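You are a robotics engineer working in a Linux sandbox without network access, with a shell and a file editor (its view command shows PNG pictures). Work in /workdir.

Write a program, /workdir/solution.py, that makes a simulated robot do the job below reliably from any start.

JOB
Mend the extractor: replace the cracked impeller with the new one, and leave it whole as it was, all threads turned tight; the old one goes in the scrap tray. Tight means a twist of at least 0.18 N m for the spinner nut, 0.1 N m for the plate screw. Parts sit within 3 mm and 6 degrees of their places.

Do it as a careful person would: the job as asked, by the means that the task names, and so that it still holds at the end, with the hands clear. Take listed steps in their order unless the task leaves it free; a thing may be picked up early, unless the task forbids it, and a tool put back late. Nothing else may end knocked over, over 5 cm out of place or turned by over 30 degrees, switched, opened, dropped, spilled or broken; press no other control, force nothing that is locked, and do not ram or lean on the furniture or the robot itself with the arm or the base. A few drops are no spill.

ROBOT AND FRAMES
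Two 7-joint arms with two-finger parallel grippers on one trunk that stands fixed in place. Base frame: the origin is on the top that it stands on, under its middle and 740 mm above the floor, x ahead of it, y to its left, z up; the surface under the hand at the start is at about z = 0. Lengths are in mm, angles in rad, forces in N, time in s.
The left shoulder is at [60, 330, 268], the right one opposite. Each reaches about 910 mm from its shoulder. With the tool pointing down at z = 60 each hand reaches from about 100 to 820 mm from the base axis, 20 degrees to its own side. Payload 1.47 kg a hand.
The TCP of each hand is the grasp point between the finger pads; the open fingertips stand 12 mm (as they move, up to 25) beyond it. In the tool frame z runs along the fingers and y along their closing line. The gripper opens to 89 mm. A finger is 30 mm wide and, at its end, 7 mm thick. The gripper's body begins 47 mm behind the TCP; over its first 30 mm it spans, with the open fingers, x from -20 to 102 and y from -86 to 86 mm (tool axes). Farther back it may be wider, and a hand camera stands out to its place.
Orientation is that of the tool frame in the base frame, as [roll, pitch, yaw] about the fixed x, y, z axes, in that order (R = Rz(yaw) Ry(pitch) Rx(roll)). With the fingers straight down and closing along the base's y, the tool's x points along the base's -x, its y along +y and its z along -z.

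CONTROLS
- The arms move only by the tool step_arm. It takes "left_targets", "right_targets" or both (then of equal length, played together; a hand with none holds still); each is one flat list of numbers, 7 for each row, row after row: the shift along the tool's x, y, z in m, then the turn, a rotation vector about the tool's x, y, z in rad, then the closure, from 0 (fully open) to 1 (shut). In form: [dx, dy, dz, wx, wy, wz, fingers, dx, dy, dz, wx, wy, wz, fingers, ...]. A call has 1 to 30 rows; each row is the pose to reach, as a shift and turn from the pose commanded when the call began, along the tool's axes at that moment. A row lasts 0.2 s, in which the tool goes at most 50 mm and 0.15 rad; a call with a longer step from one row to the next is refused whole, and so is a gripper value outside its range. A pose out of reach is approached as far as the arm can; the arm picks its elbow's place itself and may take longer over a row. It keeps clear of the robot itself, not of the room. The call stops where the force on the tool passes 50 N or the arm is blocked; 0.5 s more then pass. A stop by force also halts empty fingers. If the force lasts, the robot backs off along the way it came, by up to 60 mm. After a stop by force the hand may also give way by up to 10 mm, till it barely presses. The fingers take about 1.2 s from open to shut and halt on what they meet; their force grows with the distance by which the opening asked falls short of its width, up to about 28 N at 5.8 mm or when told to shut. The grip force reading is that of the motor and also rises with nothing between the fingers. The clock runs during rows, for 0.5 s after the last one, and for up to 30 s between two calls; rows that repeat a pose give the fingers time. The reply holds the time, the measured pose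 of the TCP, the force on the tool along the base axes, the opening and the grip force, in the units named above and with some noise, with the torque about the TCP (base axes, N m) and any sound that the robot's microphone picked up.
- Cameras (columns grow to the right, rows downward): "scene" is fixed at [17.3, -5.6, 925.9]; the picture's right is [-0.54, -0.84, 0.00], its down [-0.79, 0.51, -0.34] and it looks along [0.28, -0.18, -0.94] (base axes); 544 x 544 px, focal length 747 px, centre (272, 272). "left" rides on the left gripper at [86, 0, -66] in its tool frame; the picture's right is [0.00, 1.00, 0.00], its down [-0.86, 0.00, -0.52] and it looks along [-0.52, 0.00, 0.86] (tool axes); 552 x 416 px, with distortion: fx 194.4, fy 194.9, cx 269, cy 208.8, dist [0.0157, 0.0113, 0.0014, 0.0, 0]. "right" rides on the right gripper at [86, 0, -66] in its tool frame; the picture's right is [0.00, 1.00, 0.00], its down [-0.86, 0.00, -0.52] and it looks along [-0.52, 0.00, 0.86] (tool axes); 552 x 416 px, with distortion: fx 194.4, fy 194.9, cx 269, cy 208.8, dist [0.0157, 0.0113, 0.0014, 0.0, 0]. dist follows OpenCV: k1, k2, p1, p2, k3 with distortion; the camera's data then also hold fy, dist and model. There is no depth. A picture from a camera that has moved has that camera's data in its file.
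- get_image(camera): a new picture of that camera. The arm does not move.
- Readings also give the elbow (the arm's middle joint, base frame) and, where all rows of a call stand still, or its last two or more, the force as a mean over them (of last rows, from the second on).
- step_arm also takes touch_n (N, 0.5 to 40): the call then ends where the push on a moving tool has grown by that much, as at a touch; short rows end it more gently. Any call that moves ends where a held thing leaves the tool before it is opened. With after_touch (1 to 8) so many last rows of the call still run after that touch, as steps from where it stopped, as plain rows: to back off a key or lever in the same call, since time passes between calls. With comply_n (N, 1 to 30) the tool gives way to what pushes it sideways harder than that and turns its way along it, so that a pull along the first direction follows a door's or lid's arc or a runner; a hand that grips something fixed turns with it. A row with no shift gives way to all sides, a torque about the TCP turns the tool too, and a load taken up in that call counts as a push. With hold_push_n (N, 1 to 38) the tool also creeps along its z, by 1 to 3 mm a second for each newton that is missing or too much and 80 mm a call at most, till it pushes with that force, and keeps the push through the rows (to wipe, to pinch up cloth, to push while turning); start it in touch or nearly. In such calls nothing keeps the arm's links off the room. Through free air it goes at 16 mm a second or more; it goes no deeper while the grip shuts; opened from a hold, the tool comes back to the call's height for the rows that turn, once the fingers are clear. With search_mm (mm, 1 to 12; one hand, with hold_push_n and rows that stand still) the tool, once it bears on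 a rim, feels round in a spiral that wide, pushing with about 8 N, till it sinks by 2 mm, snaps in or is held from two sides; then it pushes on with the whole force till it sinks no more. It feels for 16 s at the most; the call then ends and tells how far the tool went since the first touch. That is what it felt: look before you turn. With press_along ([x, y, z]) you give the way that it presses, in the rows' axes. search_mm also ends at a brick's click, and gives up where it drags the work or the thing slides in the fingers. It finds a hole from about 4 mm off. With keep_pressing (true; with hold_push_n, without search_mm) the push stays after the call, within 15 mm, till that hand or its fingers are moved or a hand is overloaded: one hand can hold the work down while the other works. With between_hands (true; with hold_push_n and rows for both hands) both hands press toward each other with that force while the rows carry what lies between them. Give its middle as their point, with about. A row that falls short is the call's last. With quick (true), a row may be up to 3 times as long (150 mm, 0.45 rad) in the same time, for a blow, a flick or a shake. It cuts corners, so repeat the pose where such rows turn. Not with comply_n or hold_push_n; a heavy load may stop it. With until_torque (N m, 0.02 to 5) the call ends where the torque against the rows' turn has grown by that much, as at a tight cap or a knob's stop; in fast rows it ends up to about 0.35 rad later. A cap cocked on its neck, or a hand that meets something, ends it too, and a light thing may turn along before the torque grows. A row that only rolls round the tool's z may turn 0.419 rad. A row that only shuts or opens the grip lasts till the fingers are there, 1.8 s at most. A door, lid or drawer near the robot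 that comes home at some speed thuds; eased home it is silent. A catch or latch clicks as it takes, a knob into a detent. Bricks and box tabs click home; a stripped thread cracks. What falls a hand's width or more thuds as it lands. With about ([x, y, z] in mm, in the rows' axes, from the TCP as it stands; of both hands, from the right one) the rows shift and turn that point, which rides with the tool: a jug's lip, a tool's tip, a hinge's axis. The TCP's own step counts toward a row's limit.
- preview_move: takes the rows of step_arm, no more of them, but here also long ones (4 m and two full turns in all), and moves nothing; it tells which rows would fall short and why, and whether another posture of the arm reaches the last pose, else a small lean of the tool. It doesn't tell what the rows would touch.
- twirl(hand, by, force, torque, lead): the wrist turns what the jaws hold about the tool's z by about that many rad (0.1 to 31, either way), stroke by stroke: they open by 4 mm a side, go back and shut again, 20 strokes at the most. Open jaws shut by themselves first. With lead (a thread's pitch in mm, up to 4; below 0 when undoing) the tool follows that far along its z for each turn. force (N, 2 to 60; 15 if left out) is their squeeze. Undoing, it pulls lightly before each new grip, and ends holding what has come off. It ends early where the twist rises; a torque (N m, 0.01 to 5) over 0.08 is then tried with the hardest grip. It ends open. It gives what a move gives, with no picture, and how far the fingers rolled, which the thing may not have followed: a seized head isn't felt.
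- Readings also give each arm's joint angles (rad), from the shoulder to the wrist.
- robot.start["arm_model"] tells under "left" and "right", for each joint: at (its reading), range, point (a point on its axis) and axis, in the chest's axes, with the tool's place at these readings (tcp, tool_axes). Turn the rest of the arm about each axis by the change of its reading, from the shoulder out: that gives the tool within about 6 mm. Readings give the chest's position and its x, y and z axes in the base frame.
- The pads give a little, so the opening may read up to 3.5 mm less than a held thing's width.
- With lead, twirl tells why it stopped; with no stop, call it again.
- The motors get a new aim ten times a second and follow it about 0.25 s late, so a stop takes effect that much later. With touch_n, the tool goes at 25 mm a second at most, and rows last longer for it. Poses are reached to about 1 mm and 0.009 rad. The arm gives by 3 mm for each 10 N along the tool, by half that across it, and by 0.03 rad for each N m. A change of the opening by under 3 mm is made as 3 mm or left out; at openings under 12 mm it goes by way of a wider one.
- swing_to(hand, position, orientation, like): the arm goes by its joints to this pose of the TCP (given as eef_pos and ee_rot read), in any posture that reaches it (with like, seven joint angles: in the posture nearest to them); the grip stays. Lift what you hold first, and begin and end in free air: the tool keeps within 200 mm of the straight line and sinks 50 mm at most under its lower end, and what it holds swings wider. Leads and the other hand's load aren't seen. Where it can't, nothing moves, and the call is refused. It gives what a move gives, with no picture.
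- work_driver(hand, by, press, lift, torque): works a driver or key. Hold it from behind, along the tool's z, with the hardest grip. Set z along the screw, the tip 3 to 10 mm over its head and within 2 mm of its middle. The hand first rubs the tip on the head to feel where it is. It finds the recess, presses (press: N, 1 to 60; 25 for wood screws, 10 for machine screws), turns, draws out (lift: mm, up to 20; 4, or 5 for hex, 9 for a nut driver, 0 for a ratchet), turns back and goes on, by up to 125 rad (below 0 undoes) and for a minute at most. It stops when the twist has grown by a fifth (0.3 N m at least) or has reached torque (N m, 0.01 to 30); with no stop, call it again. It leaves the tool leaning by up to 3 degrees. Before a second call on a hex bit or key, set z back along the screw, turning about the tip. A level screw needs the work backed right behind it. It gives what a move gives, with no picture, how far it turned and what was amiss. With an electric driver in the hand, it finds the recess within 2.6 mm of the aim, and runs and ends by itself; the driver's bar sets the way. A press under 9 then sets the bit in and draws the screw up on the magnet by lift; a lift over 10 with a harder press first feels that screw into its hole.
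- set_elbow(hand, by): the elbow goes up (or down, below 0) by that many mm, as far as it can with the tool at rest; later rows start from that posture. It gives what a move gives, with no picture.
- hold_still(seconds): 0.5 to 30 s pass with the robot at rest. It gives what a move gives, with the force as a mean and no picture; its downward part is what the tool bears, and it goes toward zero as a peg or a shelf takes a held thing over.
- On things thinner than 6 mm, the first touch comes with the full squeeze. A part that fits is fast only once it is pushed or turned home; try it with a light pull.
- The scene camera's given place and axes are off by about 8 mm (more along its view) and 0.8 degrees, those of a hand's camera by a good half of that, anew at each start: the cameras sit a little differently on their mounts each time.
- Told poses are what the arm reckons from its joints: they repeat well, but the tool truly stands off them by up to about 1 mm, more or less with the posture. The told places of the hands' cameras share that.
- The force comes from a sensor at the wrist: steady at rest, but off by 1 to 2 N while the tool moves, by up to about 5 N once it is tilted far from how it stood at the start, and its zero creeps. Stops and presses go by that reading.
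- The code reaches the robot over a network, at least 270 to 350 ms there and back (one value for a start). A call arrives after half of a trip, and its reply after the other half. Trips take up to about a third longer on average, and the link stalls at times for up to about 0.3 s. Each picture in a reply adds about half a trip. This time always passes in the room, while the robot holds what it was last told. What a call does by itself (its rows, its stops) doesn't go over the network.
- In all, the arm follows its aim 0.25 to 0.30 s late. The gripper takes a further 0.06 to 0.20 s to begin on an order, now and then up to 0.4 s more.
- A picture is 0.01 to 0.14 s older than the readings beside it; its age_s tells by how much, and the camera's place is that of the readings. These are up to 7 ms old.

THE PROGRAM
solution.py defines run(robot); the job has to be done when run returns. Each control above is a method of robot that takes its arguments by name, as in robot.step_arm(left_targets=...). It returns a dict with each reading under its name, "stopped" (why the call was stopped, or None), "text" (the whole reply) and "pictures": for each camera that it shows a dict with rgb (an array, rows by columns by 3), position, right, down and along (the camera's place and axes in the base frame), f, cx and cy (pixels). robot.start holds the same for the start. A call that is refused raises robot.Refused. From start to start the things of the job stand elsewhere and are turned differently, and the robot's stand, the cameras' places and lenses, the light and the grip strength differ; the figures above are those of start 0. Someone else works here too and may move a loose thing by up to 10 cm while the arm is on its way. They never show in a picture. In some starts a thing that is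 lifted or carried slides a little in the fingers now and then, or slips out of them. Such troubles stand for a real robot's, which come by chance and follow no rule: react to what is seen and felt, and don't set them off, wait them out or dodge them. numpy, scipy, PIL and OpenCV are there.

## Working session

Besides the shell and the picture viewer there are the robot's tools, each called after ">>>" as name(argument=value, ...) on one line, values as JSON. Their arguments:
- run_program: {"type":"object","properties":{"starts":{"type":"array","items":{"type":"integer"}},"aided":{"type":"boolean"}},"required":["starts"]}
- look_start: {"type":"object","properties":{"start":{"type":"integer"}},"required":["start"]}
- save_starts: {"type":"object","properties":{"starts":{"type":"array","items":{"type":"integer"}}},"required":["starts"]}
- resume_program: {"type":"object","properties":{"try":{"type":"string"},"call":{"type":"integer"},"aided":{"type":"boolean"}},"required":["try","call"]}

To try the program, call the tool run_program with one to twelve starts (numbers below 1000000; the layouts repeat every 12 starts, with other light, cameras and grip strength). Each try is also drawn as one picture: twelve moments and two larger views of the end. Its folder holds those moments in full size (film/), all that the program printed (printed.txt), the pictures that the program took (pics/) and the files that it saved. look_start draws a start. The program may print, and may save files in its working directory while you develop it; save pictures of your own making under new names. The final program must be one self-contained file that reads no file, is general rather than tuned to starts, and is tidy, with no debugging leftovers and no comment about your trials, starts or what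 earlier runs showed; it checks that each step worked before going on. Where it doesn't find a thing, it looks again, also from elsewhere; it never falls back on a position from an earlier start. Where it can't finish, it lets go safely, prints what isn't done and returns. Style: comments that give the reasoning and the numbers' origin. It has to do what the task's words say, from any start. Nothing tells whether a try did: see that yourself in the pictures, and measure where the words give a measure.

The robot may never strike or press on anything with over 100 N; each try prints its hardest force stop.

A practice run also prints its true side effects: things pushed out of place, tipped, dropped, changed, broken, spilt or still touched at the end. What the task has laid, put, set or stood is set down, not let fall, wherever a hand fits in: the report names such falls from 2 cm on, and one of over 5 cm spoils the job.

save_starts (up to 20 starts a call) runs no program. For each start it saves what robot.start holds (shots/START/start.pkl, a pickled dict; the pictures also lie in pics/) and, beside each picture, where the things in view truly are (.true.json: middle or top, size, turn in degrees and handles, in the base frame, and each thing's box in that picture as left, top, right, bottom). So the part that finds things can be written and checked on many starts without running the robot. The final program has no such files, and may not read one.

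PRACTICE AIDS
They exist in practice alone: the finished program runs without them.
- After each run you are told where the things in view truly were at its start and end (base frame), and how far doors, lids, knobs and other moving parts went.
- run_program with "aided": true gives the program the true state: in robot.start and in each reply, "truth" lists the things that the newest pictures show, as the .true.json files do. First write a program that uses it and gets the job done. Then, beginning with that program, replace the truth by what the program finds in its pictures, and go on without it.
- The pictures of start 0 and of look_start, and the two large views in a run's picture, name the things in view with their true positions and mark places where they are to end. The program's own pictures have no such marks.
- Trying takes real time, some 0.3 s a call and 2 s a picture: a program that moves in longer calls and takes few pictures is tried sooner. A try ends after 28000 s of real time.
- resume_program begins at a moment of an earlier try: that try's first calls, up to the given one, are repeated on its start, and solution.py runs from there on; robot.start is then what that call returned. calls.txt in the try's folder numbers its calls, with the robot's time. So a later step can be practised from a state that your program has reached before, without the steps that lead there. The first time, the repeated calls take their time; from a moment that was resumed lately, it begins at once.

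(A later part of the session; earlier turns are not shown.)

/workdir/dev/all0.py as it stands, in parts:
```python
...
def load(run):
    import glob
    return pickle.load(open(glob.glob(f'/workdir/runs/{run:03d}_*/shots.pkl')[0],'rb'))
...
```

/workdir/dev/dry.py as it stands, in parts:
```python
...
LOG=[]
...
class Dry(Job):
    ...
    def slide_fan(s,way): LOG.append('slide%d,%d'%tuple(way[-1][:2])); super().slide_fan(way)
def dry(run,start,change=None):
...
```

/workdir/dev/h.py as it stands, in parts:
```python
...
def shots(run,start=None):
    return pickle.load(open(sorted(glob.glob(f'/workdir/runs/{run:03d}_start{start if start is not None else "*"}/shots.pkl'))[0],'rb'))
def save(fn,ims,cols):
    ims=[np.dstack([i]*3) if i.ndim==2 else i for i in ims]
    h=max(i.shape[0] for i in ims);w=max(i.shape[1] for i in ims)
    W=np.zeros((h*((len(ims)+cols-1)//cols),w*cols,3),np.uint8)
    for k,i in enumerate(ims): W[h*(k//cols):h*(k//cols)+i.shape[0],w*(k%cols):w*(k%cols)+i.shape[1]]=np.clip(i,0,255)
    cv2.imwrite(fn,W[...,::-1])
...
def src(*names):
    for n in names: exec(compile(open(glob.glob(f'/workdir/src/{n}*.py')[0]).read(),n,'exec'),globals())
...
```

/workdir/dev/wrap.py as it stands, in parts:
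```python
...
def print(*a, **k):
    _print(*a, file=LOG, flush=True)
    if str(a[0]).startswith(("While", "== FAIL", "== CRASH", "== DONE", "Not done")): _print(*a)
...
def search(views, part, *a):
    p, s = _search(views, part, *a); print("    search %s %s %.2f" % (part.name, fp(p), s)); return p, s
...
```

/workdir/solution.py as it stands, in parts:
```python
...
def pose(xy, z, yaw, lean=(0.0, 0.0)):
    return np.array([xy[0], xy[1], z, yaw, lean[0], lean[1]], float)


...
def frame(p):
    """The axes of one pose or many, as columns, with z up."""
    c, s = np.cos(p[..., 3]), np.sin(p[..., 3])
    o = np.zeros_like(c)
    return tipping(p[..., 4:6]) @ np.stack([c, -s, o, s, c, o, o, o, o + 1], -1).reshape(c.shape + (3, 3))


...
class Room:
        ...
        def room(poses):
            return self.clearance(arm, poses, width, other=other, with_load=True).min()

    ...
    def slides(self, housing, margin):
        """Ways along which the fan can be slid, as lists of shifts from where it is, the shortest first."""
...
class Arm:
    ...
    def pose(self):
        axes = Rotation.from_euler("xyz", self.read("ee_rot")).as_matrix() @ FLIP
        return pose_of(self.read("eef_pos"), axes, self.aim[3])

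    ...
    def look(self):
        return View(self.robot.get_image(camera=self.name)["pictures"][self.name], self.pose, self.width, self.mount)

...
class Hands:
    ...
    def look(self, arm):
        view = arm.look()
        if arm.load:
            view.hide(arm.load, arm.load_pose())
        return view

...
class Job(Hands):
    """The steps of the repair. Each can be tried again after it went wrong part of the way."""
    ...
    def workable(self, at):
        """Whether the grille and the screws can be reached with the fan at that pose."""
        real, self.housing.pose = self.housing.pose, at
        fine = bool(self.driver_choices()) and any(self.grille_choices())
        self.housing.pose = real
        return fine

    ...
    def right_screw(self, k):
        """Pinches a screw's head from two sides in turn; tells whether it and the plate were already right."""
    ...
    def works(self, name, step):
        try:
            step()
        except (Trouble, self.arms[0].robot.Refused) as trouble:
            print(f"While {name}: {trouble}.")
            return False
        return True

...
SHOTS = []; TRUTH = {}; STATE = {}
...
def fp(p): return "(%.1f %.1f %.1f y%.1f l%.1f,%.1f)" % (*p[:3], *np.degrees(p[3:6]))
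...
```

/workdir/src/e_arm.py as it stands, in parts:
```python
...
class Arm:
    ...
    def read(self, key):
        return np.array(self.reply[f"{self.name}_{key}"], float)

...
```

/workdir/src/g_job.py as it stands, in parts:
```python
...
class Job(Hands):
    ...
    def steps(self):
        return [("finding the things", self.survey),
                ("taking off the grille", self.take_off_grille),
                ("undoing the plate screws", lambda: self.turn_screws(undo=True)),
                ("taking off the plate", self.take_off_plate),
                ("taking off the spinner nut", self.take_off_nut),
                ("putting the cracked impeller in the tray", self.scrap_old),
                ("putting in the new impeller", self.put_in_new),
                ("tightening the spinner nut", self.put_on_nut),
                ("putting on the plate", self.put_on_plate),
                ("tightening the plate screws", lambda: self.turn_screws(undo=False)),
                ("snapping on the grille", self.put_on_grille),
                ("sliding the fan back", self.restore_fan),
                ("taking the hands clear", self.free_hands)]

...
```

```bash
cd /workdir && cat > dev/e100.py <<'E'
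import h; from h import *
h.src('a','b','c','d'); from h import *
S=shots(48,156)
print(len(S),[(k,P['cam'],P['who'][-2],int(P['pose'][2])) for k,P in enumerate(S)][:22])
save('/tmp/m156.png',[S[k]['rgb'] for k in (0,2,12,13,16,1)],3)
print([ (k,S[k]['cam'],np.percentile(S[k]['rgb'].reshape(-1,3),50,axis=0), (S[k]['rgb'].min(2)>250).mean().round(3)) for k in (0,1,2,3,12,13,16)])
E
cd dev && python3 e100.py; grep -E "^  #" ../runs/048_start156/log.txt | head -12 | cut -c1-120;  grep -E "fit\[|search|^While" ../runs/050_start190/log.txt | head -40 | cut -c1-140
```

```text
29 [(0, 'left', 'works', 389), (1, 'left', 'works', 390), (2, 'right', 'works', 390), (3, 'right', 'works', 389), (4, 'left', 'works', 390), (5, 'left', 'works', 390), (6, 'right', 'works', 389), (7, 'right', 'works', 389), (8, 'left', 'works', 390), (9, 'left', 'works', 389), (10, 'right', 'works', 390), (11, 'right', 'works', 389), (12, 'right', 'survey', 299), (13, 'right', 'survey', 240), (14, 'right', 'survey', 149), (15, 'right', 'survey', 150), (16, 'right', 'survey', 239), (17, 'left', 'works', 390), (18, 'left', 'works', 390), (19, 'right', 'works', 390), (20, 'right', 'works', 390), (21, 'right', 'works', 390)]
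[(0, 'left', array([202., 177., 151.]), np.float64(0.122)), (1, 'left', array([193., 180., 153.]), np.float64(0.06)), (2, 'right', array([254., 253., 230.]), np.float64(0.411)), (3, 'right', array([253., 252., 225.]), np.float64(0.412)), (12, 'right', array([253., 253., 234.]), np.float64(0.437)), (13, 'right', array([254., 243., 209.]), np.float64(0.373)), (16, 'right', array([254., 253., 240.]), np.float64(0.439))]
  #1 t1 l survey n1  (388.5 -51.1 330.3 y-180.0 l-0.1,0.1) F[0.  0.1 0.1] Mz-0.01 w89.0 J4/4/94  
  #2 t2 r survey n3  (430.2 -486.1 330.4 y-180.2 l-0.1,-0.0) F[-0.1  0.1 -0.3] Mz0.00 w89.0 J-20/40/115  
  #4 t9 l travel n26  (300.0 110.2 389.4 y8.5 l-0.1,0.2) F[ 0.1  0.3 -0.1] Mz-0.01 w89.0 J-29/12/116  
  #7 t12 l travel n8  (300.1 330.0 390.0 y-25.8 l0.1,-0.1) F[-0.2 -0.3 -0.1] Mz0.00 w89.0 J-46/-15/125  
  #10 t18 r travel n24  (300.2 -109.7 390.0 y-8.4 l-0.1,0.1) F[-0.1 -0.1 -0.4] Mz0.00 w89.0 J-36/33/115  
  #13 t22 r travel n8  (299.9 -330.6 389.7 y25.9 l0.1,-0.2) F[ 0.1  0.  -0.3] Mz0.01 w89.0 J-44/0/126  
  #15 t27 l free_hands n1  (300.1 329.8 390.0 y-25.8 l0.1,-0.1) F[-0.2 -0.1  0.1] Mz0.00 w89.0 J-46/-15/125  
  #16 t28 r free_hands n1  (299.8 -330.5 389.7 y25.9 l0.1,-0.2) F[ 0.   0.  -0.2] Mz0.00 w89.0 J-44/0/126  
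  #18 t30 r travel n5  (310.1 -330.2 470.1 y25.9 l0.1,-0.2) F[ 0.  -0.2 -0.4] Mz0.00 w89.0 J-35/0/107  
  #20 t32 l travel n5  (309.5 329.5 469.8 y-25.8 l0.1,-0.1) F[-0.2  0.  -0.3] Mz-0.01 w89.0 J-37/-14/107  
  #21 t33 l survey n1  (309.4 329.5 469.7 y-25.8 l0.1,-0.1) F[-0.1  0.2 -0.3] Mz0.00 w89.0 J-37/-14/107  
  #22 t34 r survey n1  (310.0 -330.2 469.9 y25.9 l0.1,-0.2) F[-0.1 -0.2 -0.4] Mz0.00 w89.0 J-35/0/107  
    search grille (80.0 -160.0 57.7 y3.4 l0.0,0.0) 0.50
    search new impeller (140.4 2.4 0.0 y0.0 l0.0,0.0) 0.80
    search tray (232.0 -352.0 0.0 y96.3 l0.0,0.0) 0.76
    search grille (67.5 -152.5 47.7 y3.4 l0.0,0.0) 0.67
    search grille (67.5 -152.5 52.7 y3.4 l0.0,0.0) 0.70
    search grille (57.5 -152.5 57.7 y3.4 l0.0,0.0) 0.51
    search grille (57.5 -140.0 62.7 y3.4 l0.0,0.0) 0.31
    search grille (-42.5 -162.5 67.7 y3.4 l0.0,0.0) 0.24
    fit[4] grille x1 (68.4 -152.3 53.4 y2.3 l0.0,0.0) share 0.97 moved 1.2 
    search grille (70.9 -159.8 47.7 y3.4 l0.0,0.0) 0.65
    search grille (70.9 -159.8 52.7 y3.4 l0.0,0.0) 0.71
    search grille (58.4 -172.3 57.7 y3.4 l0.0,0.0) 0.47
    search grille (55.9 -149.8 62.7 y3.4 l0.0,0.0) 0.22
    search grille (58.4 -167.3 67.7 y3.4 l0.0,0.0) 0.31
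    fit[5] grille x1 (70.4 -159.9 52.9 y2.3 l0.0,0.0) share 0.94 moved 0.6 
    search grille (72.9 -149.9 47.7 y3.4 l0.0,0.0) 0.69
    search grille (75.4 -149.9 52.7 y3.4 l0.0,0.0) 0.66
    search grille (87.9 -162.4 57.7 y3.4 l0.0,0.0) 0.45
    search grille (87.9 -162.4 62.7 y3.4 l0.0,0.0) 0.21
    search grille (85.4 -147.4 67.7 y3.4 l0.0,0.0) 0.32
    fit[8] grille x1 (75.3 -150.9 53.2 y2.3 l0.0,0.0) share 0.97 moved 6.1 
    fit[8] grille x3 (72.2 -155.1 57.7 y2.6 l0.0,0.0) share 0.96 moved 5.1 
    fit[8] grille x5 (72.2 -155.2 57.7 y2.6 l0.0,0.0) share 0.93 moved 0.1 
    fit[8] grille x7 (72.2 -155.2 57.7 y2.9 l0.0,0.0) share 0.93 moved 0.0 
    search grille (72.2 -152.7 47.7 y3.4 l0.0,0.0) 0.26
    search grille (72.2 -152.7 52.7 y3.4 l0.0,0.0) 0.51
    search grille (72.2 -155.2 57.7 y3.4 l0.0,0.0) 0.66
    search grille (72.2 -155.2 62.7 y3.4 l0.0,0.0) 0.63
    search grille (84.7 -145.2 67.7 y3.4 l0.0,0.0) 0.51
    fit[9] grille x1 (73.6 -156.2 64.5 y3.0 l0.0,0.0) share 0.96 moved 7.0 
    search grille (76.1 -133.7 47.7 y3.4 l0.0,0.0) 0.20
    search grille (66.1 -153.7 52.7 y3.4 l0.0,0.0) 0.38
    search grille (68.6 -153.7 57.7 y3.4 l0.0,0.0) 0.62
    search grille (73.6 -163.7 62.7 y3.4 l0.0,0.0) 0.63
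    search grille (76.1 -151.2 67.7 y3.4 l0.0,0.0) 0.48
    fit[10] grille x1 (74.7 -163.5 64.3 y3.2 l0.0,0.0) share 0.78 moved 2.0 
While finding the things: the left camera's pictures of the grille don't agree.
    search grille (72.5 -155.0 57.7 y3.4 l0.0,0.0) 0.67
    search new impeller (133.1 0.0 0.0 y0.0 l0.0,0.0) 0.82
    search tray (228.0 -356.0 0.0 y99.7 l0.0,0.0) 0.76
```

View /tmp/m156.png

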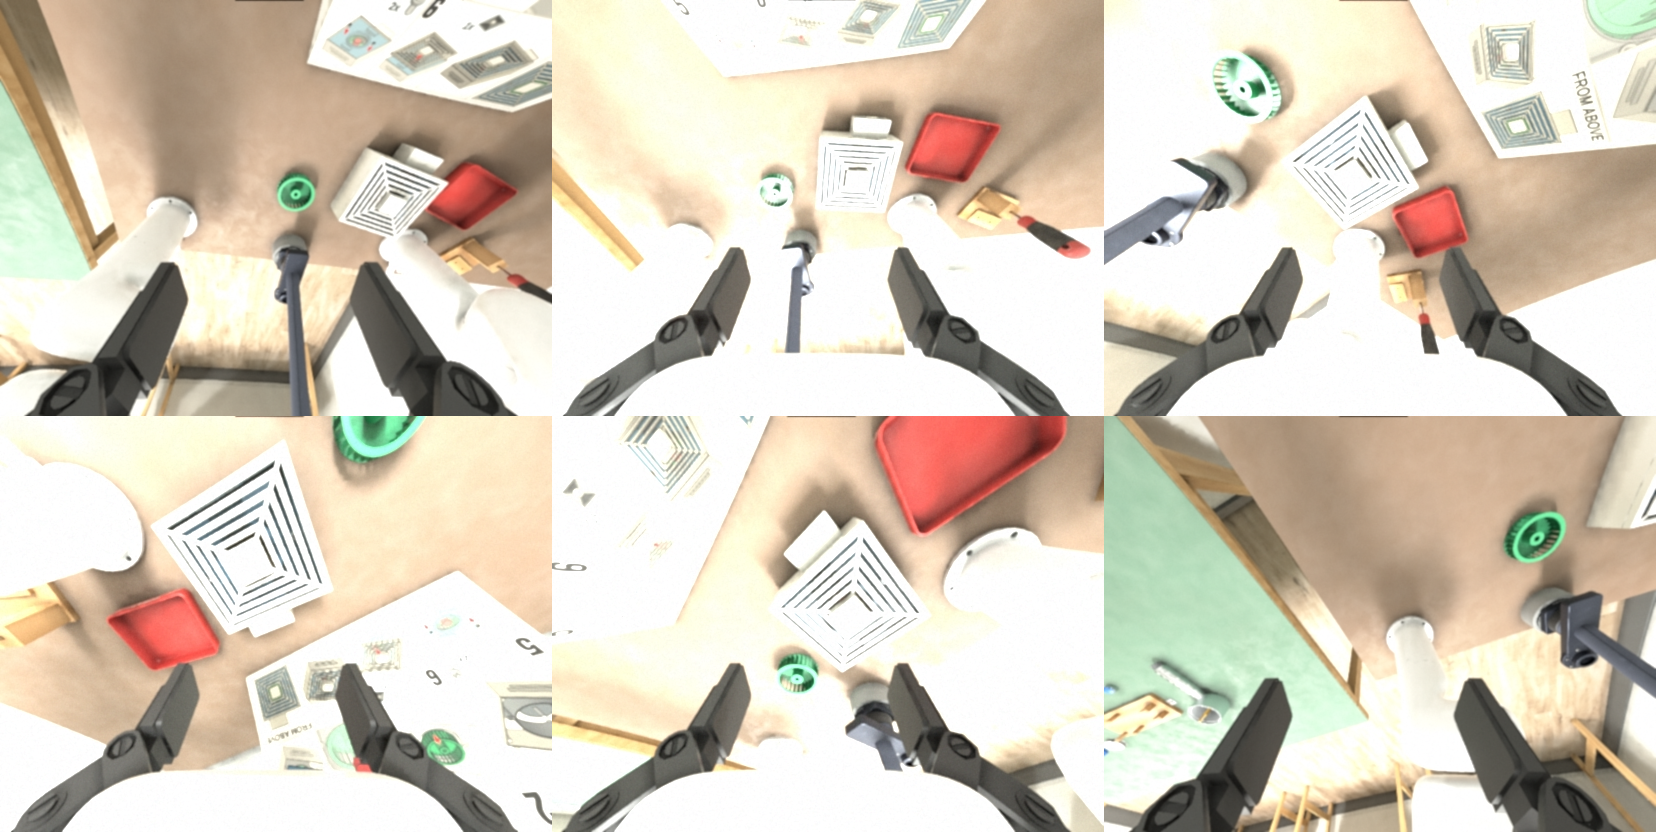

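```bash
cd /workdir && cat > dev/e101.py <<'E'
import glob,pickle,numpy as np,re
res={}
for f in sorted(glob.glob('/workdir/runs/0[3-5]*_start*/shots.pkl')):
    s=int(re.search(r'start(\d+)',f)[1])
    if s in res: continue
    try: S=pickle.load(open(f,'rb'))
    except Exception: continue
    if len(S)<4 or 'cam' not in S[0] or S[0].get('step') not in (0,): continue
    r=[]
    for cam in ('left','right'):
        P=[p for p in S[:4] if p['cam']==cam]
        if P: r.append(np.mean([(p['rgb'][100:240,150:400,0]>248).mean() for p in P]))
    res[s]=max(r)
print(len(res)); print([(s,round(float(v),2)) for s,v in sorted(res.items(),key=lambda x:-x[1])[:16]])
E
python3 dev/e101.py
```

```text
160
[(156, 0.5), (122, 0.12), (154, 0.1), (179, 0.09), (132, 0.09), (36, 0.09), (167, 0.08), (189, 0.07), (33, 0.07), (81, 0.07), (61, 0.07), (134, 0.07), (73, 0.07), (28, 0.07), (128, 0.07), (38, 0.07)]
```

```bash
cd /workdir && cat build.sh dev/dry.py dev/e97.py; cat > dev/x_full.py <<'E'

RNG = np.random.default_rng(5)
def XT(job, arm, tag):
    v = arm.look(); tr = list(STATE["last"].get("truth") or [])
    H = job.housing.pose
    sc = sorted({tuple(int(v) for v in ((np.r_[t["centre"]] - H[:3]) @ frame(H)).round()) + (t["foot_top_z"][0], t["tilt"]) for t in tr if t["name"] == "plate screw" and "centre" in t}, reverse=True)
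    print("X [%d]  %-10s" % (len(SHOTS) - 1, tag), sc); return sc
def busy(job): return min(job.arms, key=lambda a: a.aim[2])
_funnel = Job.funnel_screw
def funnel_(self, arm, k, yaw, radial):
    top = _funnel(self, arm, k, yaw, radial); XT(self, arm, "%s %d felt %.1f" % ("TR"[radial], k, top)); return top
Job.funnel_screw = funnel_
_stands = Job.screw_stands
def stands_(self, view, k):
    r = _stands(self, view, k); print("X stands", k, r); return r
Job.screw_stands = stands_
def upset(job, k):
    real = job.screw_at; ang = RNG.uniform(0, 6.28) + job.housing.pose[3] * 7
    def once(self, arm, k, yaw, radial):
        if STATE.get("done", 0) < 2:
            job.screw_at = lambda k, z=0.0, inward=0.0, aside=0.0: real(k, z, inward + 4.5 * abs(np.cos(ang)) * radial, aside + 5 * np.sin(ang) * (not radial))
            try: funnel_(self, arm, k, yaw, radial)
            finally: del job.screw_at
        STATE["done"] = STATE.get("done", 0) + 1; return 99
    Job.funnel_screw = once; STATE["done"] = 0
    try: job.right_screw(k)
    finally: Job.funnel_screw = funnel_
    print("X upset done", ang % 6.28); job.astray[k] = True
def xslide(job):
    for way in job.room.slides(job.housing, 11):
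        if len(way) > 2 and job.workable(job.housing.pose + way[-1]):
            print("X slide", way[-1], fp(job.housing.pose)); job.slide_fan(way); print("X slid", fp(job.housing.pose)); return
_attempt = Job.attempt
def attempt_(self, name, step):
    if name == "taking off the grille": STATE["kind"] = int(self.housing.pose[3] * 1000) % 6; print("X kind", STATE["kind"])
    kind = STATE.get("kind")
    if name == "tightening the plate screws" and kind in (0, 1): self.works("x upset", lambda: upset(self, kind)) or self.works("x free", self.free_hands)
    if (name, kind) in (("undoing the plate screws", 2), ("taking off the spinner nut", 2)): self.works("x slide", lambda: xslide(self)) or self.works("x free", self.free_hands)
    return _attempt(self, name, step)
Job.attempt = attempt_
E
./build.sh 99 && cat dev/x_full.py >> solution.py && python3 -m py_compile solution.py && python3 dev/dry.py 42 98 2>&1 | tail -8 | cut -c1-200
```

```text
#!/bin/bash
# build.sh final | build.sh STOP [run start step]
cd /workdir
if [ "$1" = final ]; then cat src/*.py > solution.py; else
cat src/*.py dev/wrap.py > solution.py
echo "STOP = ${1:-99}" >> solution.py
if [ -n "$2" ]; then python3 - "$2" "$3" "$4" >> solution.py <<'P'
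import sys,pickle
r,s,k=map(int,sys.argv[1:4]); c,b=pickle.load(open(f'/workdir/runs/{r:03d}_start{s}/snaps.pkl','rb'))[k]
print('RESUME =',(b,k)); print('call',c,file=sys.stderr)
P
else echo "RESUME = None" >> solution.py; fi; fi
python3 -m pyflakes solution.py 2>/dev/null; python3 -c "import ast;ast.parse(open('/workdir/solution.py').read())"
# planning dry run: the robot is replaced by perfect instant motion
import sys; sys.path.insert(0,'/workdir/dev')
MAIN=__name__=='__main__'
import h; from h import *; src(*'abcdefg'); globals().update(vars(h))
LOG=[]
Arm.unflip=lambda s:None; Job.screw_stands=lambda *a:True; Job.seat_plate=lambda s,arm,at:s.lower(arm,at)==0
def play(self,poses,**o):
    poses=np.array(poses,ndmin=2); self.aim=poses[-1].copy(); self.reply={'text':'pop snap','stopped':None}; J.rows+=len(poses); J.calls+=1
    if o.get('touch_n')==4: self.aim[2]+=5.5
    return o.get('touch_n')==4
Arm.play=play; Arm.pose=property(lambda s:s.aim.copy()); Arm.push=0.0
def width(s):
    if s.opening: return s.opening
    return s.load.grip_width if s.load else getattr(J,'want',0)
Arm.width=property(width); Arm.twist=0.0; Arm.tare=lambda s:None
Arm.reaches=lambda s,way: bool(arm_balls(s,polyline([s.aim,*way]),30)[2].min()>-3)
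class Dry(Job):
    def locate(s,arm,part): pass
    def check_load(s,arm,exact=True): pass
    def gauge_driver(s,arm,mark,at,beside): return at
    def lower(s,arm,at,force=3,step=4): arm.aim[2]+=at[2]-arm.load_pose()[2]; return 0
    def fetch(s,part,ch):
        s.want=part.grip_width; arm=super().fetch(part,ch); l=np.hypot(*arm.aim[4:])
        LOG.append('%s:%s%s'%(part.name[:3],arm.name[0],'(%.2f)'%l if l>0.02 else '')); return arm
    def park(s,arm,near=None):
        p=arm.load; super().park(arm,near); LOG.append('@%d,%d'%tuple(p.pose[:2]))
    def turn_screw(s,arm,k,undo):
        a,b=s.begin_strokes(arm,place(s.housing.pose,(*SCREWS[k],0)),(SCREW_IN,CARRY),undo); LOG.append('q%d'%round(abs(a-b)/QUARTER))
        arm.roll(b,0.4); s.turns[k]=7*undo; s.tight[k]=not undo; return True
    def nut_holds(s,arm): return s.nut.seat[2]<49.9 or s.step>7
    def tighten(s,arm,end,*a): arm.roll(end,0.4); return s.nut.seat[2]<42.5
    def slide_fan(s,way): LOG.append('slide%d,%d'%tuple(way[-1][:2])); super().slide_fan(way)
def dry(run,start,change=None):
    global J
    real=h.Job; h.Job=Dry; Arm.pose=P0; J=job=offjob(run,start,1); h.Job=real; Arm.pose=property(lambda s:s.aim.copy())
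    job.rows=job.calls=0; LOG.clear(); t0=time.process_time()
    job.tight=[True,True]; job.turns=[0,0]; job.slid=np.zeros(6); job.nut_on=True
    if change and not change(job): return None
    ok=True
    for k,(name,step) in enumerate(job.steps()):
        if k==0: continue
        job.step=k+1
        if not job.attempt(name,step): ok=False; break
        if k==6: job.new.seat[2]=12
    print(start,start%12,'ok' if ok else 'FAIL','cpu %.0f'%(time.process_time()-t0),' '.join(LOG),flush=True); return job
P0=property(lambda s: pose((300,0),300,0))
if MAIN:
    for s in map(int,sys.argv[2:]): dry(int(sys.argv[1]),s)
import sys; sys.argv=['x']; exec(open('dev/dry.py').read().replace("MAIN=__name__=='__main__'","MAIN=False"))
def step8(job):
    _p=job.put_on_plate
    def p(): _p(); print('felt',[job.right_screw(k) for k in (0,1)])
    job.put_on_plate=p; return True
for s in (98,103,105): dry(42,s,step8)
While undoing the plate screws: no hand can reach the driver.
98 2 ok cpu 8 gri:r @240,260 dri:r(0.30) q3 q3 pla:r @500,-380 nut:r @300,0 old:r new:r nut:r pla:r dri:r(0.30) q3 q3 gri:r
```

```bash
cd /workdir && cat > dev/e102.py <<'E'
import sys; sys.argv=['x']; exec(open('dev/dry.py').read().replace("MAIN=__name__=='__main__'","MAIN=False"))
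def mv(stepname, d):
    def ch(job):
        _a=job.attempt
        def a(name,step):
            if name==stepname: job.housing.pose[:2]+=d; LOG.append('MOVED')
            return _a(name,step)
        job.attempt=a; return True
    return ch
for st,nm,d in ((96,"undoing the plate screws",(-70,-32)),(96,"taking off the spinner nut",(-70,-32)),(96,"putting in the new impeller",(-70,-32)),(96,"putting on the plate",(-70,-32)),(96,"snapping on the grille",(-70,-32)),
                (98,"tightening the plate screws",(-60,-60)),(105,"undoing the plate screws",(-50,70)),(105,"tightening the spinner nut",(-50,70))):
    print(nm); dry(42,st,mv(nm,d))
E
timeout 550 python3 dev/e102.py 2>&1 | uniq -c | cut -c1-220
```

```text
      1 undoing the plate screws
      1 While undoing the plate screws: no hand can reach the driver.
      1 96 0 ok cpu 10 gri:l @320,160 MOVED slide0,100 pla:l(0.20) dri:r q3 q3 pla:r @400,-500 nut:r @300,-60 old:l(0.12) new:r nut:r pla:r dri:r q3 q3 gri:r slide0,-90 gri:r(0.20)
      1 taking off the spinner nut
      1 While taking off the spinner nut: no hand can reach the nut.
      1 96 0 ok cpu 9 gri:l @320,160 dri:r q3 q3 pla:l @400,360 MOVED slide0,100 nut:l(0.20) nut:r @300,-60 old:l(0.12) new:r nut:r pla:l dri:r q3 q3 gri:r slide0,-90 gri:r(0.20)
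      1 putting in the new impeller
      1 While tightening the spinner nut: no hand can reach the nut.
      1 96 0 ok cpu 9 gri:l @320,160 dri:r q3 q3 pla:l @400,360 nut:r @340,-60 old:l(0.12) MOVED new:l(0.12) slide0,100 new:l(0.20) nut:l pla:l dri:r q3 q3 gri:r slide0,-90 gri:r(0.20)
      1 putting on the plate
      1 While tightening the plate screws: no hand can reach the driver.
      1 96 0 ok cpu 9 gri:l @320,160 dri:r q3 q3 pla:l @400,360 nut:r @340,-60 old:l(0.12) new:l nut:l MOVED pla:l(0.12) slide0,100 pla:l(0.20) dri:r q3 q3 gri:r slide0,-90 gri:r(0.20)
      1 snapping on the grille
      1 96 0 ok cpu 5 gri:l @320,160 dri:r q3 q3 pla:l @400,360 nut:r @340,-60 old:l(0.12) new:l nut:l pla:l dri:r q3 q3 MOVED gri:r(0.22)
      1 tightening the plate screws
      1 While undoing the plate screws: no hand can reach the driver.
      1 While tightening the plate screws: no hand can reach the driver.
      1 98 2 ok cpu 10 gri:r @240,260 dri:r(0.30) q3 q3 pla:r @500,-380 nut:r @300,0 old:r new:r nut:r pla:r MOVED slide0,20 pla:r(0.20) dri:r(0.30) q2 q2 gri:r(0.12) slide0,-10 gri:r(0.20)
      1 undoing the plate screws
      1 While undoing the plate screws: no hand can reach the driver.
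      1 105 9 ok cpu 7 gri:l @380,480 MOVED slide0,-60 pla:r(0.20) dri:l q3 q3 pla:r @420,-260 nut:r @200,260 old:r new:l(0.22) nut:r pla:r dri:l q3 q3 gri:l slide10,40 gri:l(0.20)
      1 tightening the spinner nut
      1 While tightening the spinner nut: no hand can reach the nut.
      1 105 9 ok cpu 7 gri:l @380,480 dri:l q3 q3 pla:l @100,580 nut:l @320,200 old:l new:l(0.22) MOVED slide0,-60 new:r(0.20) nut:r pla:l(0.12) dri:l q3 q3 gri:l slide10,40 gri:l(0.20)
```

```bash
cd /workdir && mkdir -p dev/src_054 && cp src/*.py dev/src_054/ && ./build.sh 99 && cat dev/x_full.py >> solution.py && python3 -m py_compile solution.py && wc -l solution.py
```

```text
2102 solution.py
```

>>> run_program(starts=[192,193,194,195,196,197,198,199,200,201,202,203], aided=true)

```text
start 192: the program ran to its end; ended at 1468 s after 686 calls; force stops 0; side effects: none; picture: runs/054_start192/film.png
truly, at the start (base frame, mm): fan housing middle [237.0, -176.0, 31.0], turned -102.0 degrees; new impeller middle [190.0, 25.0, 17.0], turned -106.0 degrees; inlet plate middle [220.0, -173.0, 59.0], turned -102.0 degrees; spinner nut middle [220.0, -173.0, 52.0], turned -102.0 degrees; fan grille middle [220.0, -173.0, 73.0], turned -102.0 degrees; cracked impeller middle [220.0, -173.0, 29.0], turned -102.0 degrees; scrap tray top [234.0, -389.0, 4.0], turned -109.0 degrees; fan leaflet middle [525.0, -156.0, 133.0], turned -93.0 degrees; scrap tray middle [234.0, -389.0, 15.0], turned -109.0 degrees
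truly, at the end (base frame, mm): fan housing middle [237.0, -178.0, 31.0], turned -100.0 degrees; new impeller middle [221.0, -174.0, 29.0], turned -119.0 degrees; inlet plate middle [221.0, -175.0, 59.0], turned -100.0 degrees; spinner nut middle [221.0, -175.0, 52.0], turned 3.0 degrees; plate screw middle [209.0, -235.0, 51.0], turned 58.0 degrees; fan grille middle [221.0, -175.0, 73.0], turned -100.0 degrees; cracked impeller middle [232.0, -368.0, 21.0], turned 91.0 degrees; scrap tray top [234.0, -389.0, 4.0], turned -109.0 degrees; cross screwdriver middle [90.0, -514.0, 114.0], turned -119.0 degrees
== DONE

start 193: the program ran to its end; ended at 1435 s after 653 calls; force stops 0; side effects: none; picture: runs/054_start193/film.png
truly, at the start (base frame, mm): fan housing middle [175.0, -135.0, 31.0], turned -29.0 degrees; new impeller middle [182.0, 126.0, 17.0], turned -155.0 degrees; inlet plate middle [167.0, -150.0, 59.0], turned -29.0 degrees; spinner nut middle [167.0, -150.0, 52.0], turned -29.0 degrees; fan grille middle [167.0, -150.0, 73.0], turned -29.0 degrees; cracked impeller middle [167.0, -150.0, 29.0], turned -29.0 degrees; scrap tray top [322.0, -402.0, 4.0], turned -68.0 degrees; fan leaflet middle [492.0, -60.0, 133.0], turned -77.0 degrees; scrap tray middle [322.0, -402.0, 15.0], turned -68.0 degrees; screwdriver stand middle [112.0, -503.0, 43.0], turned -85.0 degrees
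truly, at the end (base frame, mm): fan housing middle [174.0, -142.0, 31.0], turned -27.0 degrees; new impeller middle [166.0, -156.0, 29.0], turned -160.0 degrees; inlet plate middle [166.0, -157.0, 59.0], turned -28.0 degrees; spinner nut middle [166.0, -157.0, 52.0], turned -143.0 degrees; plate screw middle [220.0, -185.0, 51.0], turned 154.0 degrees; fan grille middle [166.0, -157.0, 73.0], turned -28.0 degrees; cracked impeller middle [337.0, -417.0, 21.0], turned -113.0 degrees; scrap tray top [322.0, -402.0, 4.0], turned -68.0 degrees; cross screwdriver middle [136.0, -470.0, 114.0], turned -76.0 degrees
While undoing the plate screws: no hand can reach the driver.
== DONE

start 194: the program ran to its end; ended at 1521 s after 717 calls; force stops 0; side effects: none; picture: runs/054_start194/film.png
truly, at the start (base frame, mm): fan housing middle [193.0, -96.0, 31.0], turned -77.0 degrees; new impeller middle [158.0, 90.0, 17.0], turned -149.0 degrees; inlet plate middle [176.0, -100.0, 59.0], turned -77.0 degrees; fan grille middle [176.0, -100.0, 73.0], turned -77.0 degrees; cracked impeller middle [176.0, -100.0, 29.0], turned -77.0 degrees; scrap tray top [313.0, -310.0, 4.0], turned -108.0 degrees; fan leaflet middle [460.0, 16.0, 133.0], turned -94.0 degrees; scrap tray middle [313.0, -310.0, 15.0], turned -108.0 degrees; screwdriver stand middle [87.0, -457.0, 43.0], turned -89.0 degrees
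truly, at the end (base frame, mm): fan housing middle [194.0, -89.0, 31.0], turned -74.0 degrees; new impeller middle [177.0, -94.0, 29.0], turned -157.0 degrees; inlet plate middle [178.0, -93.0, 59.0], turned -74.0 degrees; spinner nut middle [177.0, -94.0, 52.0], turned 159.0 degrees; plate screw middle [194.0, -153.0, 51.0], turned 67.0 degrees; fan grille middle [177.0, -94.0, 73.0], turned -74.0 degrees; cracked impeller middle [326.0, -296.0, 21.0], turned -135.0 degrees; scrap tray top [313.0, -310.0, 4.0], turned -108.0 degrees; cross screwdriver middle [115.0, -428.0, 114.0], turned -105.0 degrees
== DONE

start 195: the program ran to its end; ended at 1767 s after 815 calls; force stops 0; side effects: none; picture: runs/054_start195/film.png
truly, at the start (base frame, mm): fan housing middle [184.0, -141.0, 31.0], turned -97.0 degrees; new impeller middle [214.0, 71.0, 17.0], turned 61.0 degrees; inlet plate middle [167.0, -139.0, 59.0], turned -97.0 degrees; spinner nut middle [167.0, -139.0, 52.0], turned -97.0 degrees; plate screw middle [159.0, -199.0, 51.0], turned -97.0 degrees; fan grille middle [167.0, -139.0, 73.0], turned -97.0 degrees; cracked impeller middle [167.0, -139.0, 29.0], turned -97.0 degrees; scrap tray top [239.0, -436.0, 4.0], turned -75.0 degrees; fan leaflet middle [496.0, -272.0, 133.0], turned -79.0 degrees; scrap tray middle [239.0, -436.0, 15.0], turned -75.0 degrees; screwdriver stand middle [51.0, -499.0, 43.0], turned -61.0 degrees
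truly, at the end (base frame, mm): fan housing middle [181.0, -147.0, 31.0], turned -96.0 degrees; new impeller middle [164.0, -145.0, 29.0], turned 55.0 degrees; inlet plate middle [164.0, -145.0, 59.0], turned -96.0 degrees; spinner nut middle [164.0, -145.0, 52.0], turned 3.0 degrees; plate screw middle [170.0, -85.0, 51.0], turned 79.0 degrees; plate screw middle [157.0, -206.0, 51.0], turned -151.0 degrees; fan grille middle [164.0, -145.0, 73.0], turned -96.0 degrees; cracked impeller middle [251.0, -450.0, 21.0], turned 179.0 degrees; scrap tray top [239.0, -436.0, 4.0], turned -75.0 degrees; fan leaflet middle [496.0, -272.0, 133.0], turned -79.0 degrees; cross screwdriver middle [62.0, -462.0, 114.0], turned -67.0 degrees
== DONE

start 196: the program ran to its end; ended at 1433 s after 699 calls; force stops 0; side effects: none; picture: runs/054_start196/film.png
truly, at the start (base frame, mm): fan housing middle [241.0, -50.0, 31.0], turned 51.0 degrees; new impeller middle [10.0, -165.0, 17.0], turned -151.0 degrees; inlet plate middle [255.0, -61.0, 59.0], turned 51.0 degrees; spinner nut middle [255.0, -61.0, 52.0], turned 51.0 degrees; plate screw middle [293.0, -13.0, 51.0], turned 51.0 degrees; fan grille middle [255.0, -61.0, 73.0], turned 51.0 degrees; cracked impeller middle [255.0, -61.0, 29.0], turned 51.0 degrees; scrap tray top [126.0, 174.0, 4.0], turned 95.0 degrees; cross screwdriver middle [292.0, 350.0, 114.0], turned 117.0 degrees
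truly, at the end (base frame, mm): fan housing middle [245.0, -56.0, 31.0], turned 55.0 degrees; new impeller middle [259.0, -66.0, 29.0], turned 152.0 degrees; inlet plate middle [259.0, -67.0, 59.0], turned 55.0 degrees; spinner nut middle [259.0, -66.0, 52.0], turned -103.0 degrees; plate screw middle [224.0, -116.0, 51.0], turned -110.0 degrees; plate screw middle [294.0, -16.0, 51.0], turned -103.0 degrees; fan grille middle [259.0, -66.0, 73.0], turned 55.0 degrees; cracked impeller middle [118.0, 155.0, 21.0], turned -45.0 degrees; scrap tray top [126.0, 174.0, 4.0], turned 95.0 degrees; cross screwdriver middle [291.0, 349.0, 114.0], turned 116.0 degrees; screwdriver stand middle [299.0, 388.0, 43.0], turned 121.0 degrees
== DONE

start 197: the program ran to its end; ended at 1606 s after 818 calls; force stops 0; side effects: none; picture: runs/054_start197/film.png
truly, at the start (base frame, mm): fan housing middle [230.0, -57.0, 31.0], turned -110.0 degrees; new impeller middle [121.0, 131.0, 17.0], turned 90.0 degrees; inlet plate middle [214.0, -51.0, 59.0], turned -110.0 degrees; spinner nut middle [214.0, -51.0, 52.0], turned -110.0 degrees; plate screw middle [235.0, 6.0, 51.0], turned -110.0 degrees; plate screw middle [193.0, -109.0, 51.0], turned -110.0 degrees; fan grille middle [214.0, -51.0, 73.0], turned -110.0 degrees; cracked impeller middle [214.0, -51.0, 29.0], turned -110.0 degrees; scrap tray top [241.0, -305.0, 4.0], turned -89.0 degrees; fan leaflet middle [483.0, -151.0, 133.0], turned -94.0 degrees; cross screwdriver middle [196.0, -435.0, 114.0], turned -89.0 degrees; scrap tray middle [241.0, -305.0, 15.0], turned -89.0 degrees; screwdriver stand middle [172.0, -467.0, 43.0], turned -84.0 degrees
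truly, at the end (base frame, mm): fan housing middle [229.0, -47.0, 31.0], turned -106.0 degrees; new impeller middle [212.0, -42.0, 29.0], turned 74.0 degrees; inlet plate middle [212.0, -42.0, 59.0], turned -106.0 degrees; spinner nut middle [212.0, -42.0, 52.0], turned 121.0 degrees; fan grille middle [212.0, -42.0, 73.0], turned -106.0 degrees; cracked impeller middle [230.0, -285.0, 21.0], turned -90.0 degrees; scrap tray top [241.0, -305.0, 4.0], turned -89.0 degrees; cross screwdriver middle [194.0, -436.0, 114.0], turned -69.0 degrees
While undoing the plate screws: the driver slid in the fingers.
While tightening the spinner nut: right hand: stopped in row 6 (right hand): the held thing left the tool; the commanded pose is now the measured one.
== DONE

start 198: the program ran to its end; ended at 1865 s after 956 calls; force stops 0; side effects: none; picture: runs/054_start198/film.png
truly, at the start (base frame, mm): fan housing middle [185.0, -31.0, 31.0], turned -36.0 degrees; new impeller middle [210.0, 236.0, 17.0], turned -102.0 degrees; inlet plate middle [175.0, -45.0, 59.0], turned -36.0 degrees; fan grille middle [175.0, -45.0, 73.0], turned -36.0 degrees; cracked impeller middle [175.0, -45.0, 29.0], turned -36.0 degrees; scrap tray top [270.0, -271.0, 4.0], turned -83.0 degrees; fan leaflet middle [495.0, -136.0, 133.0], turned -89.0 degrees; scrap tray middle [270.0, -271.0, 15.0], turned -83.0 degrees
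truly, at the end (base frame, mm): fan housing middle [188.0, -27.0, 31.0], turned -34.0 degrees; new impeller middle [178.0, -41.0, 29.0], turned -90.0 degrees; inlet plate middle [179.0, -42.0, 59.0], turned -34.0 degrees; spinner nut middle [179.0, -41.0, 52.0], turned 175.0 degrees; plate screw middle [128.0, -7.0, 51.0], turned 107.0 degrees; fan grille middle [179.0, -41.0, 73.0], turned -34.0 degrees; cracked impeller middle [257.0, -251.0, 21.0], turned -23.0 degrees; scrap tray top [270.0, -271.0, 4.0], turned -83.0 degrees; cross screwdriver middle [197.0, -420.0, 114.0], turned -79.0 degrees
While putting on the plate: a plate screw doesn't stand in its boss.
While putting on the plate: left hand: stopped in row 1 (left hand): the held thing left the tool; the commanded pose is now the measured one.
== DONE

start 199: the program ran to its end; ended at 1458 s after 691 calls; force stops 0; side effects: none; picture: runs/054_start199/film.png
truly, at the start (base frame, mm): fan housing middle [85.0, 158.0, 31.0], turned -96.0 degrees; new impeller middle [265.0, 260.0, 17.0], turned -82.0 degrees; inlet plate middle [67.0, 160.0, 59.0], turned -96.0 degrees; spinner nut middle [67.0, 160.0, 52.0], turned -96.0 degrees; fan grille middle [67.0, 160.0, 73.0], turned -96.0 degrees; cracked impeller middle [67.0, 160.0, 29.0], turned -96.0 degrees; scrap tray top [276.0, -66.0, 4.0], turned -104.0 degrees; fan leaflet middle [486.0, 38.0, 133.0], turned -94.0 degrees; scrap tray middle [276.0, -66.0, 15.0], turned -104.0 degrees; cross screwdriver middle [58.0, -108.0, 114.0], turned -57.0 degrees
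truly, at the end (base frame, mm): fan housing middle [80.0, 155.0, 31.0], turned -95.0 degrees; new impeller middle [63.0, 156.0, 29.0], turned -64.0 degrees; inlet plate middle [63.0, 156.0, 59.0], turned -95.0 degrees; spinner nut middle [63.0, 156.0, 52.0], turned 90.0 degrees; plate screw middle [68.0, 217.0, 51.0], turned -118.0 degrees; plate screw middle [58.0, 95.0, 51.0], turned 110.0 degrees; fan grille middle [63.0, 156.0, 73.0], turned -95.0 degrees; cracked impeller middle [278.0, -88.0, 21.0], turned -135.0 degrees; scrap tray top [276.0, -66.0, 4.0], turned -104.0 degrees
== DONE

start 200: the program ran to its end; ended at 1393 s after 651 calls; force stops 0; side effects: none; picture: runs/054_start200/film.png
truly, at the start (base frame, mm): fan housing middle [204.0, -123.0, 31.0], turned -44.0 degrees; new impeller middle [289.0, 82.0, 17.0], turned 147.0 degrees; inlet plate middle [192.0, -135.0, 59.0], turned -44.0 degrees; spinner nut middle [192.0, -135.0, 52.0], turned -44.0 degrees; plate screw middle [235.0, -178.0, 51.0], turned -44.0 degrees; fan grille middle [192.0, -135.0, 73.0], turned -44.0 degrees; cracked impeller middle [192.0, -135.0, 29.0], turned -44.0 degrees; scrap tray top [233.0, -438.0, 4.0], turned -102.0 degrees; fan leaflet middle [504.0, -170.0, 133.0], turned -93.0 degrees; scrap tray middle [233.0, -438.0, 15.0], turned -102.0 degrees
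truly, at the end (base frame, mm): fan housing middle [204.0, -113.0, 31.0], turned -39.0 degrees; new impeller middle [194.0, -127.0, 29.0], turned 109.0 degrees; inlet plate middle [194.0, -127.0, 59.0], turned -39.0 degrees; spinner nut middle [193.0, -127.0, 52.0], turned 118.0 degrees; fan grille middle [193.0, -127.0, 73.0], turned -39.0 degrees; cracked impeller middle [237.0, -456.0, 21.0], turned -135.0 degrees; scrap tray top [233.0, -438.0, 4.0], turned -102.0 degrees
== DONE

start 201: the program ran to its end; ended at 1380 s after 658 calls; force stops 0; side effects: none; picture: runs/054_start201/film.png
truly, at the start (base frame, mm): fan housing middle [191.0, 111.0, 31.0], turned -97.0 degrees; new impeller middle [216.0, 406.0, 17.0], turned -167.0 degrees; inlet plate middle [174.0, 113.0, 59.0], turned -97.0 degrees; spinner nut middle [174.0, 113.0, 52.0], turned -97.0 degrees; fan grille middle [174.0, 113.0, 73.0], turned -97.0 degrees; cracked impeller middle [174.0, 113.0, 29.0], turned -97.0 degrees; scrap tray top [246.0, -119.0, 4.0], turned -90.0 degrees; fan leaflet middle [472.0, 102.0, 133.0], turned -99.0 degrees; cross screwdriver middle [133.0, -106.0, 114.0], turned -97.0 degrees; scrap tray middle [246.0, -119.0, 15.0], turned -90.0 degrees
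truly, at the end (base frame, mm): fan housing middle [190.0, 105.0, 31.0], turned -95.0 degrees; new impeller middle [172.0, 107.0, 29.0], turned 95.0 degrees; inlet plate middle [172.0, 107.0, 59.0], turned -95.0 degrees; spinner nut middle [173.0, 107.0, 52.0], turned 51.0 degrees; plate screw middle [167.0, 46.0, 51.0], turned 139.0 degrees; fan grille middle [173.0, 107.0, 73.0], turned -95.0 degrees; cracked impeller middle [235.0, -99.0, 21.0], turned -90.0 degrees; scrap tray top [246.0, -119.0, 4.0], turned -90.0 degrees; cross screwdriver middle [133.0, -103.0, 114.0], turned -88.0 degrees
== DONE

start 202: the program ran to its end; ended at 1180 s after 553 calls; force stops 0; side effects: none; picture: runs/054_start202/film.png
truly, at the start (base frame, mm): fan housing middle [89.0, -154.0, 31.0], turned -87.0 degrees; new impeller middle [133.0, 2.0, 17.0], turned 165.0 degrees; inlet plate middle [72.0, -155.0, 59.0], turned -87.0 degrees; fan grille middle [72.0, -155.0, 73.0], turned -87.0 degrees; cracked impeller middle [72.0, -155.0, 29.0], turned -87.0 degrees; scrap tray top [227.0, -358.0, 4.0], turned -82.0 degrees; fan leaflet middle [437.0, -250.0, 133.0], turned -85.0 degrees; scrap tray middle [227.0, -358.0, 15.0], turned -82.0 degrees
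truly, at the end (base frame, mm): fan housing middle [170.0, -152.0, 31.0], turned -87.0 degrees; new impeller middle [139.0, -22.0, 17.0], turned 153.0 degrees; inlet plate middle [168.0, -16.0, 53.0], turned -88.0 degrees; spinner nut middle [152.0, -153.0, 52.0], turned -87.0 degrees; plate screw middle [167.0, 42.0, 27.0], turned 2.0 degrees; plate screw middle [171.0, -78.0, 62.0], turned -32.0 degrees; fan grille middle [299.0, 79.0, 16.0], turned -75.0 degrees; cracked impeller middle [152.0, -153.0, 29.0], turned -87.0 degrees; scrap tray top [227.0, -358.0, 4.0], turned -82.0 degrees; fan leaflet middle [437.0, -250.0, 133.0], turned -85.0 degrees; cross screwdriver middle [69.0, -463.0, 114.0], turned -89.0 degrees
While taking off the plate: left hand: stopped in row 7 (left hand): the held thing left the tool; the commanded pose is now the measured one.
While taking off the plate: the plate is not to be seen.
While taking off the plate: the plate is not to be seen.
While taking off the plate: the plate is not to be seen.
While taking off the plate: the plate is not to be seen.
While taking off the plate: the plate is not to be seen.
== FAILED taking off the plate

start 203: the program ran to its end; ended at 853 s after 406 calls; force stops 0; side effects: none; picture: runs/054_start203/film.png
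truly, at the start (base frame, mm): fan housing middle [231.0, -185.0, 31.0], turned -87.0 degrees; new impeller middle [176.0, 11.0, 17.0], turned 114.0 degrees; inlet plate middle [214.0, -186.0, 59.0], turned -87.0 degrees; spinner nut middle [214.0, -186.0, 52.0], turned -87.0 degrees; plate screw middle [211.0, -125.0, 51.0], turned -87.0 degrees; plate screw middle [218.0, -247.0, 51.0], turned -87.0 degrees; fan grille middle [214.0, -186.0, 73.0], turned -87.0 degrees; cracked impeller middle [214.0, -186.0, 29.0], turned -87.0 degrees; scrap tray top [271.0, -408.0, 4.0], turned -91.0 degrees; fan leaflet middle [497.0, -119.0, 133.0], turned -84.0 degrees; cross screwdriver middle [120.0, -485.0, 114.0], turned -87.0 degrees; scrap tray middle [271.0, -408.0, 15.0], turned -91.0 degrees; screwdriver stand middle [98.0, -518.0, 43.0], turned -82.0 degrees
truly, at the end (base frame, mm): fan housing middle [231.0, -186.0, 31.0], turned -85.0 degrees; new impeller middle [214.0, -187.0, 29.0], turned 97.0 degrees; spinner nut middle [258.0, -124.0, 16.0], turned -102.0 degrees; fan grille middle [221.0, 181.0, 16.0], turned -107.0 degrees; cracked impeller middle [280.0, -426.0, 21.0], turned -157.0 degrees; scrap tray top [271.0, -408.0, 4.0], turned -91.0 degrees; cross screwdriver middle [121.0, -486.0, 114.0], turned -88.0 degrees
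While taking off the spinner nut: left hand: stopped in row 10 (left hand): the held thing left the tool; the commanded pose is now the measured one.
While tightening the spinner nut: no hand can reach the nut.
While tightening the spinner nut: no hand can reach the nut.
While tightening the spinner nut: no hand can reach the nut.
While tightening the spinner nut: no hand can reach the nut.
While tightening the spinner nut: no hand can reach the nut.
While tightening the spinner nut: no hand can reach the nut.
== FAILED tightening the spinner nut
```

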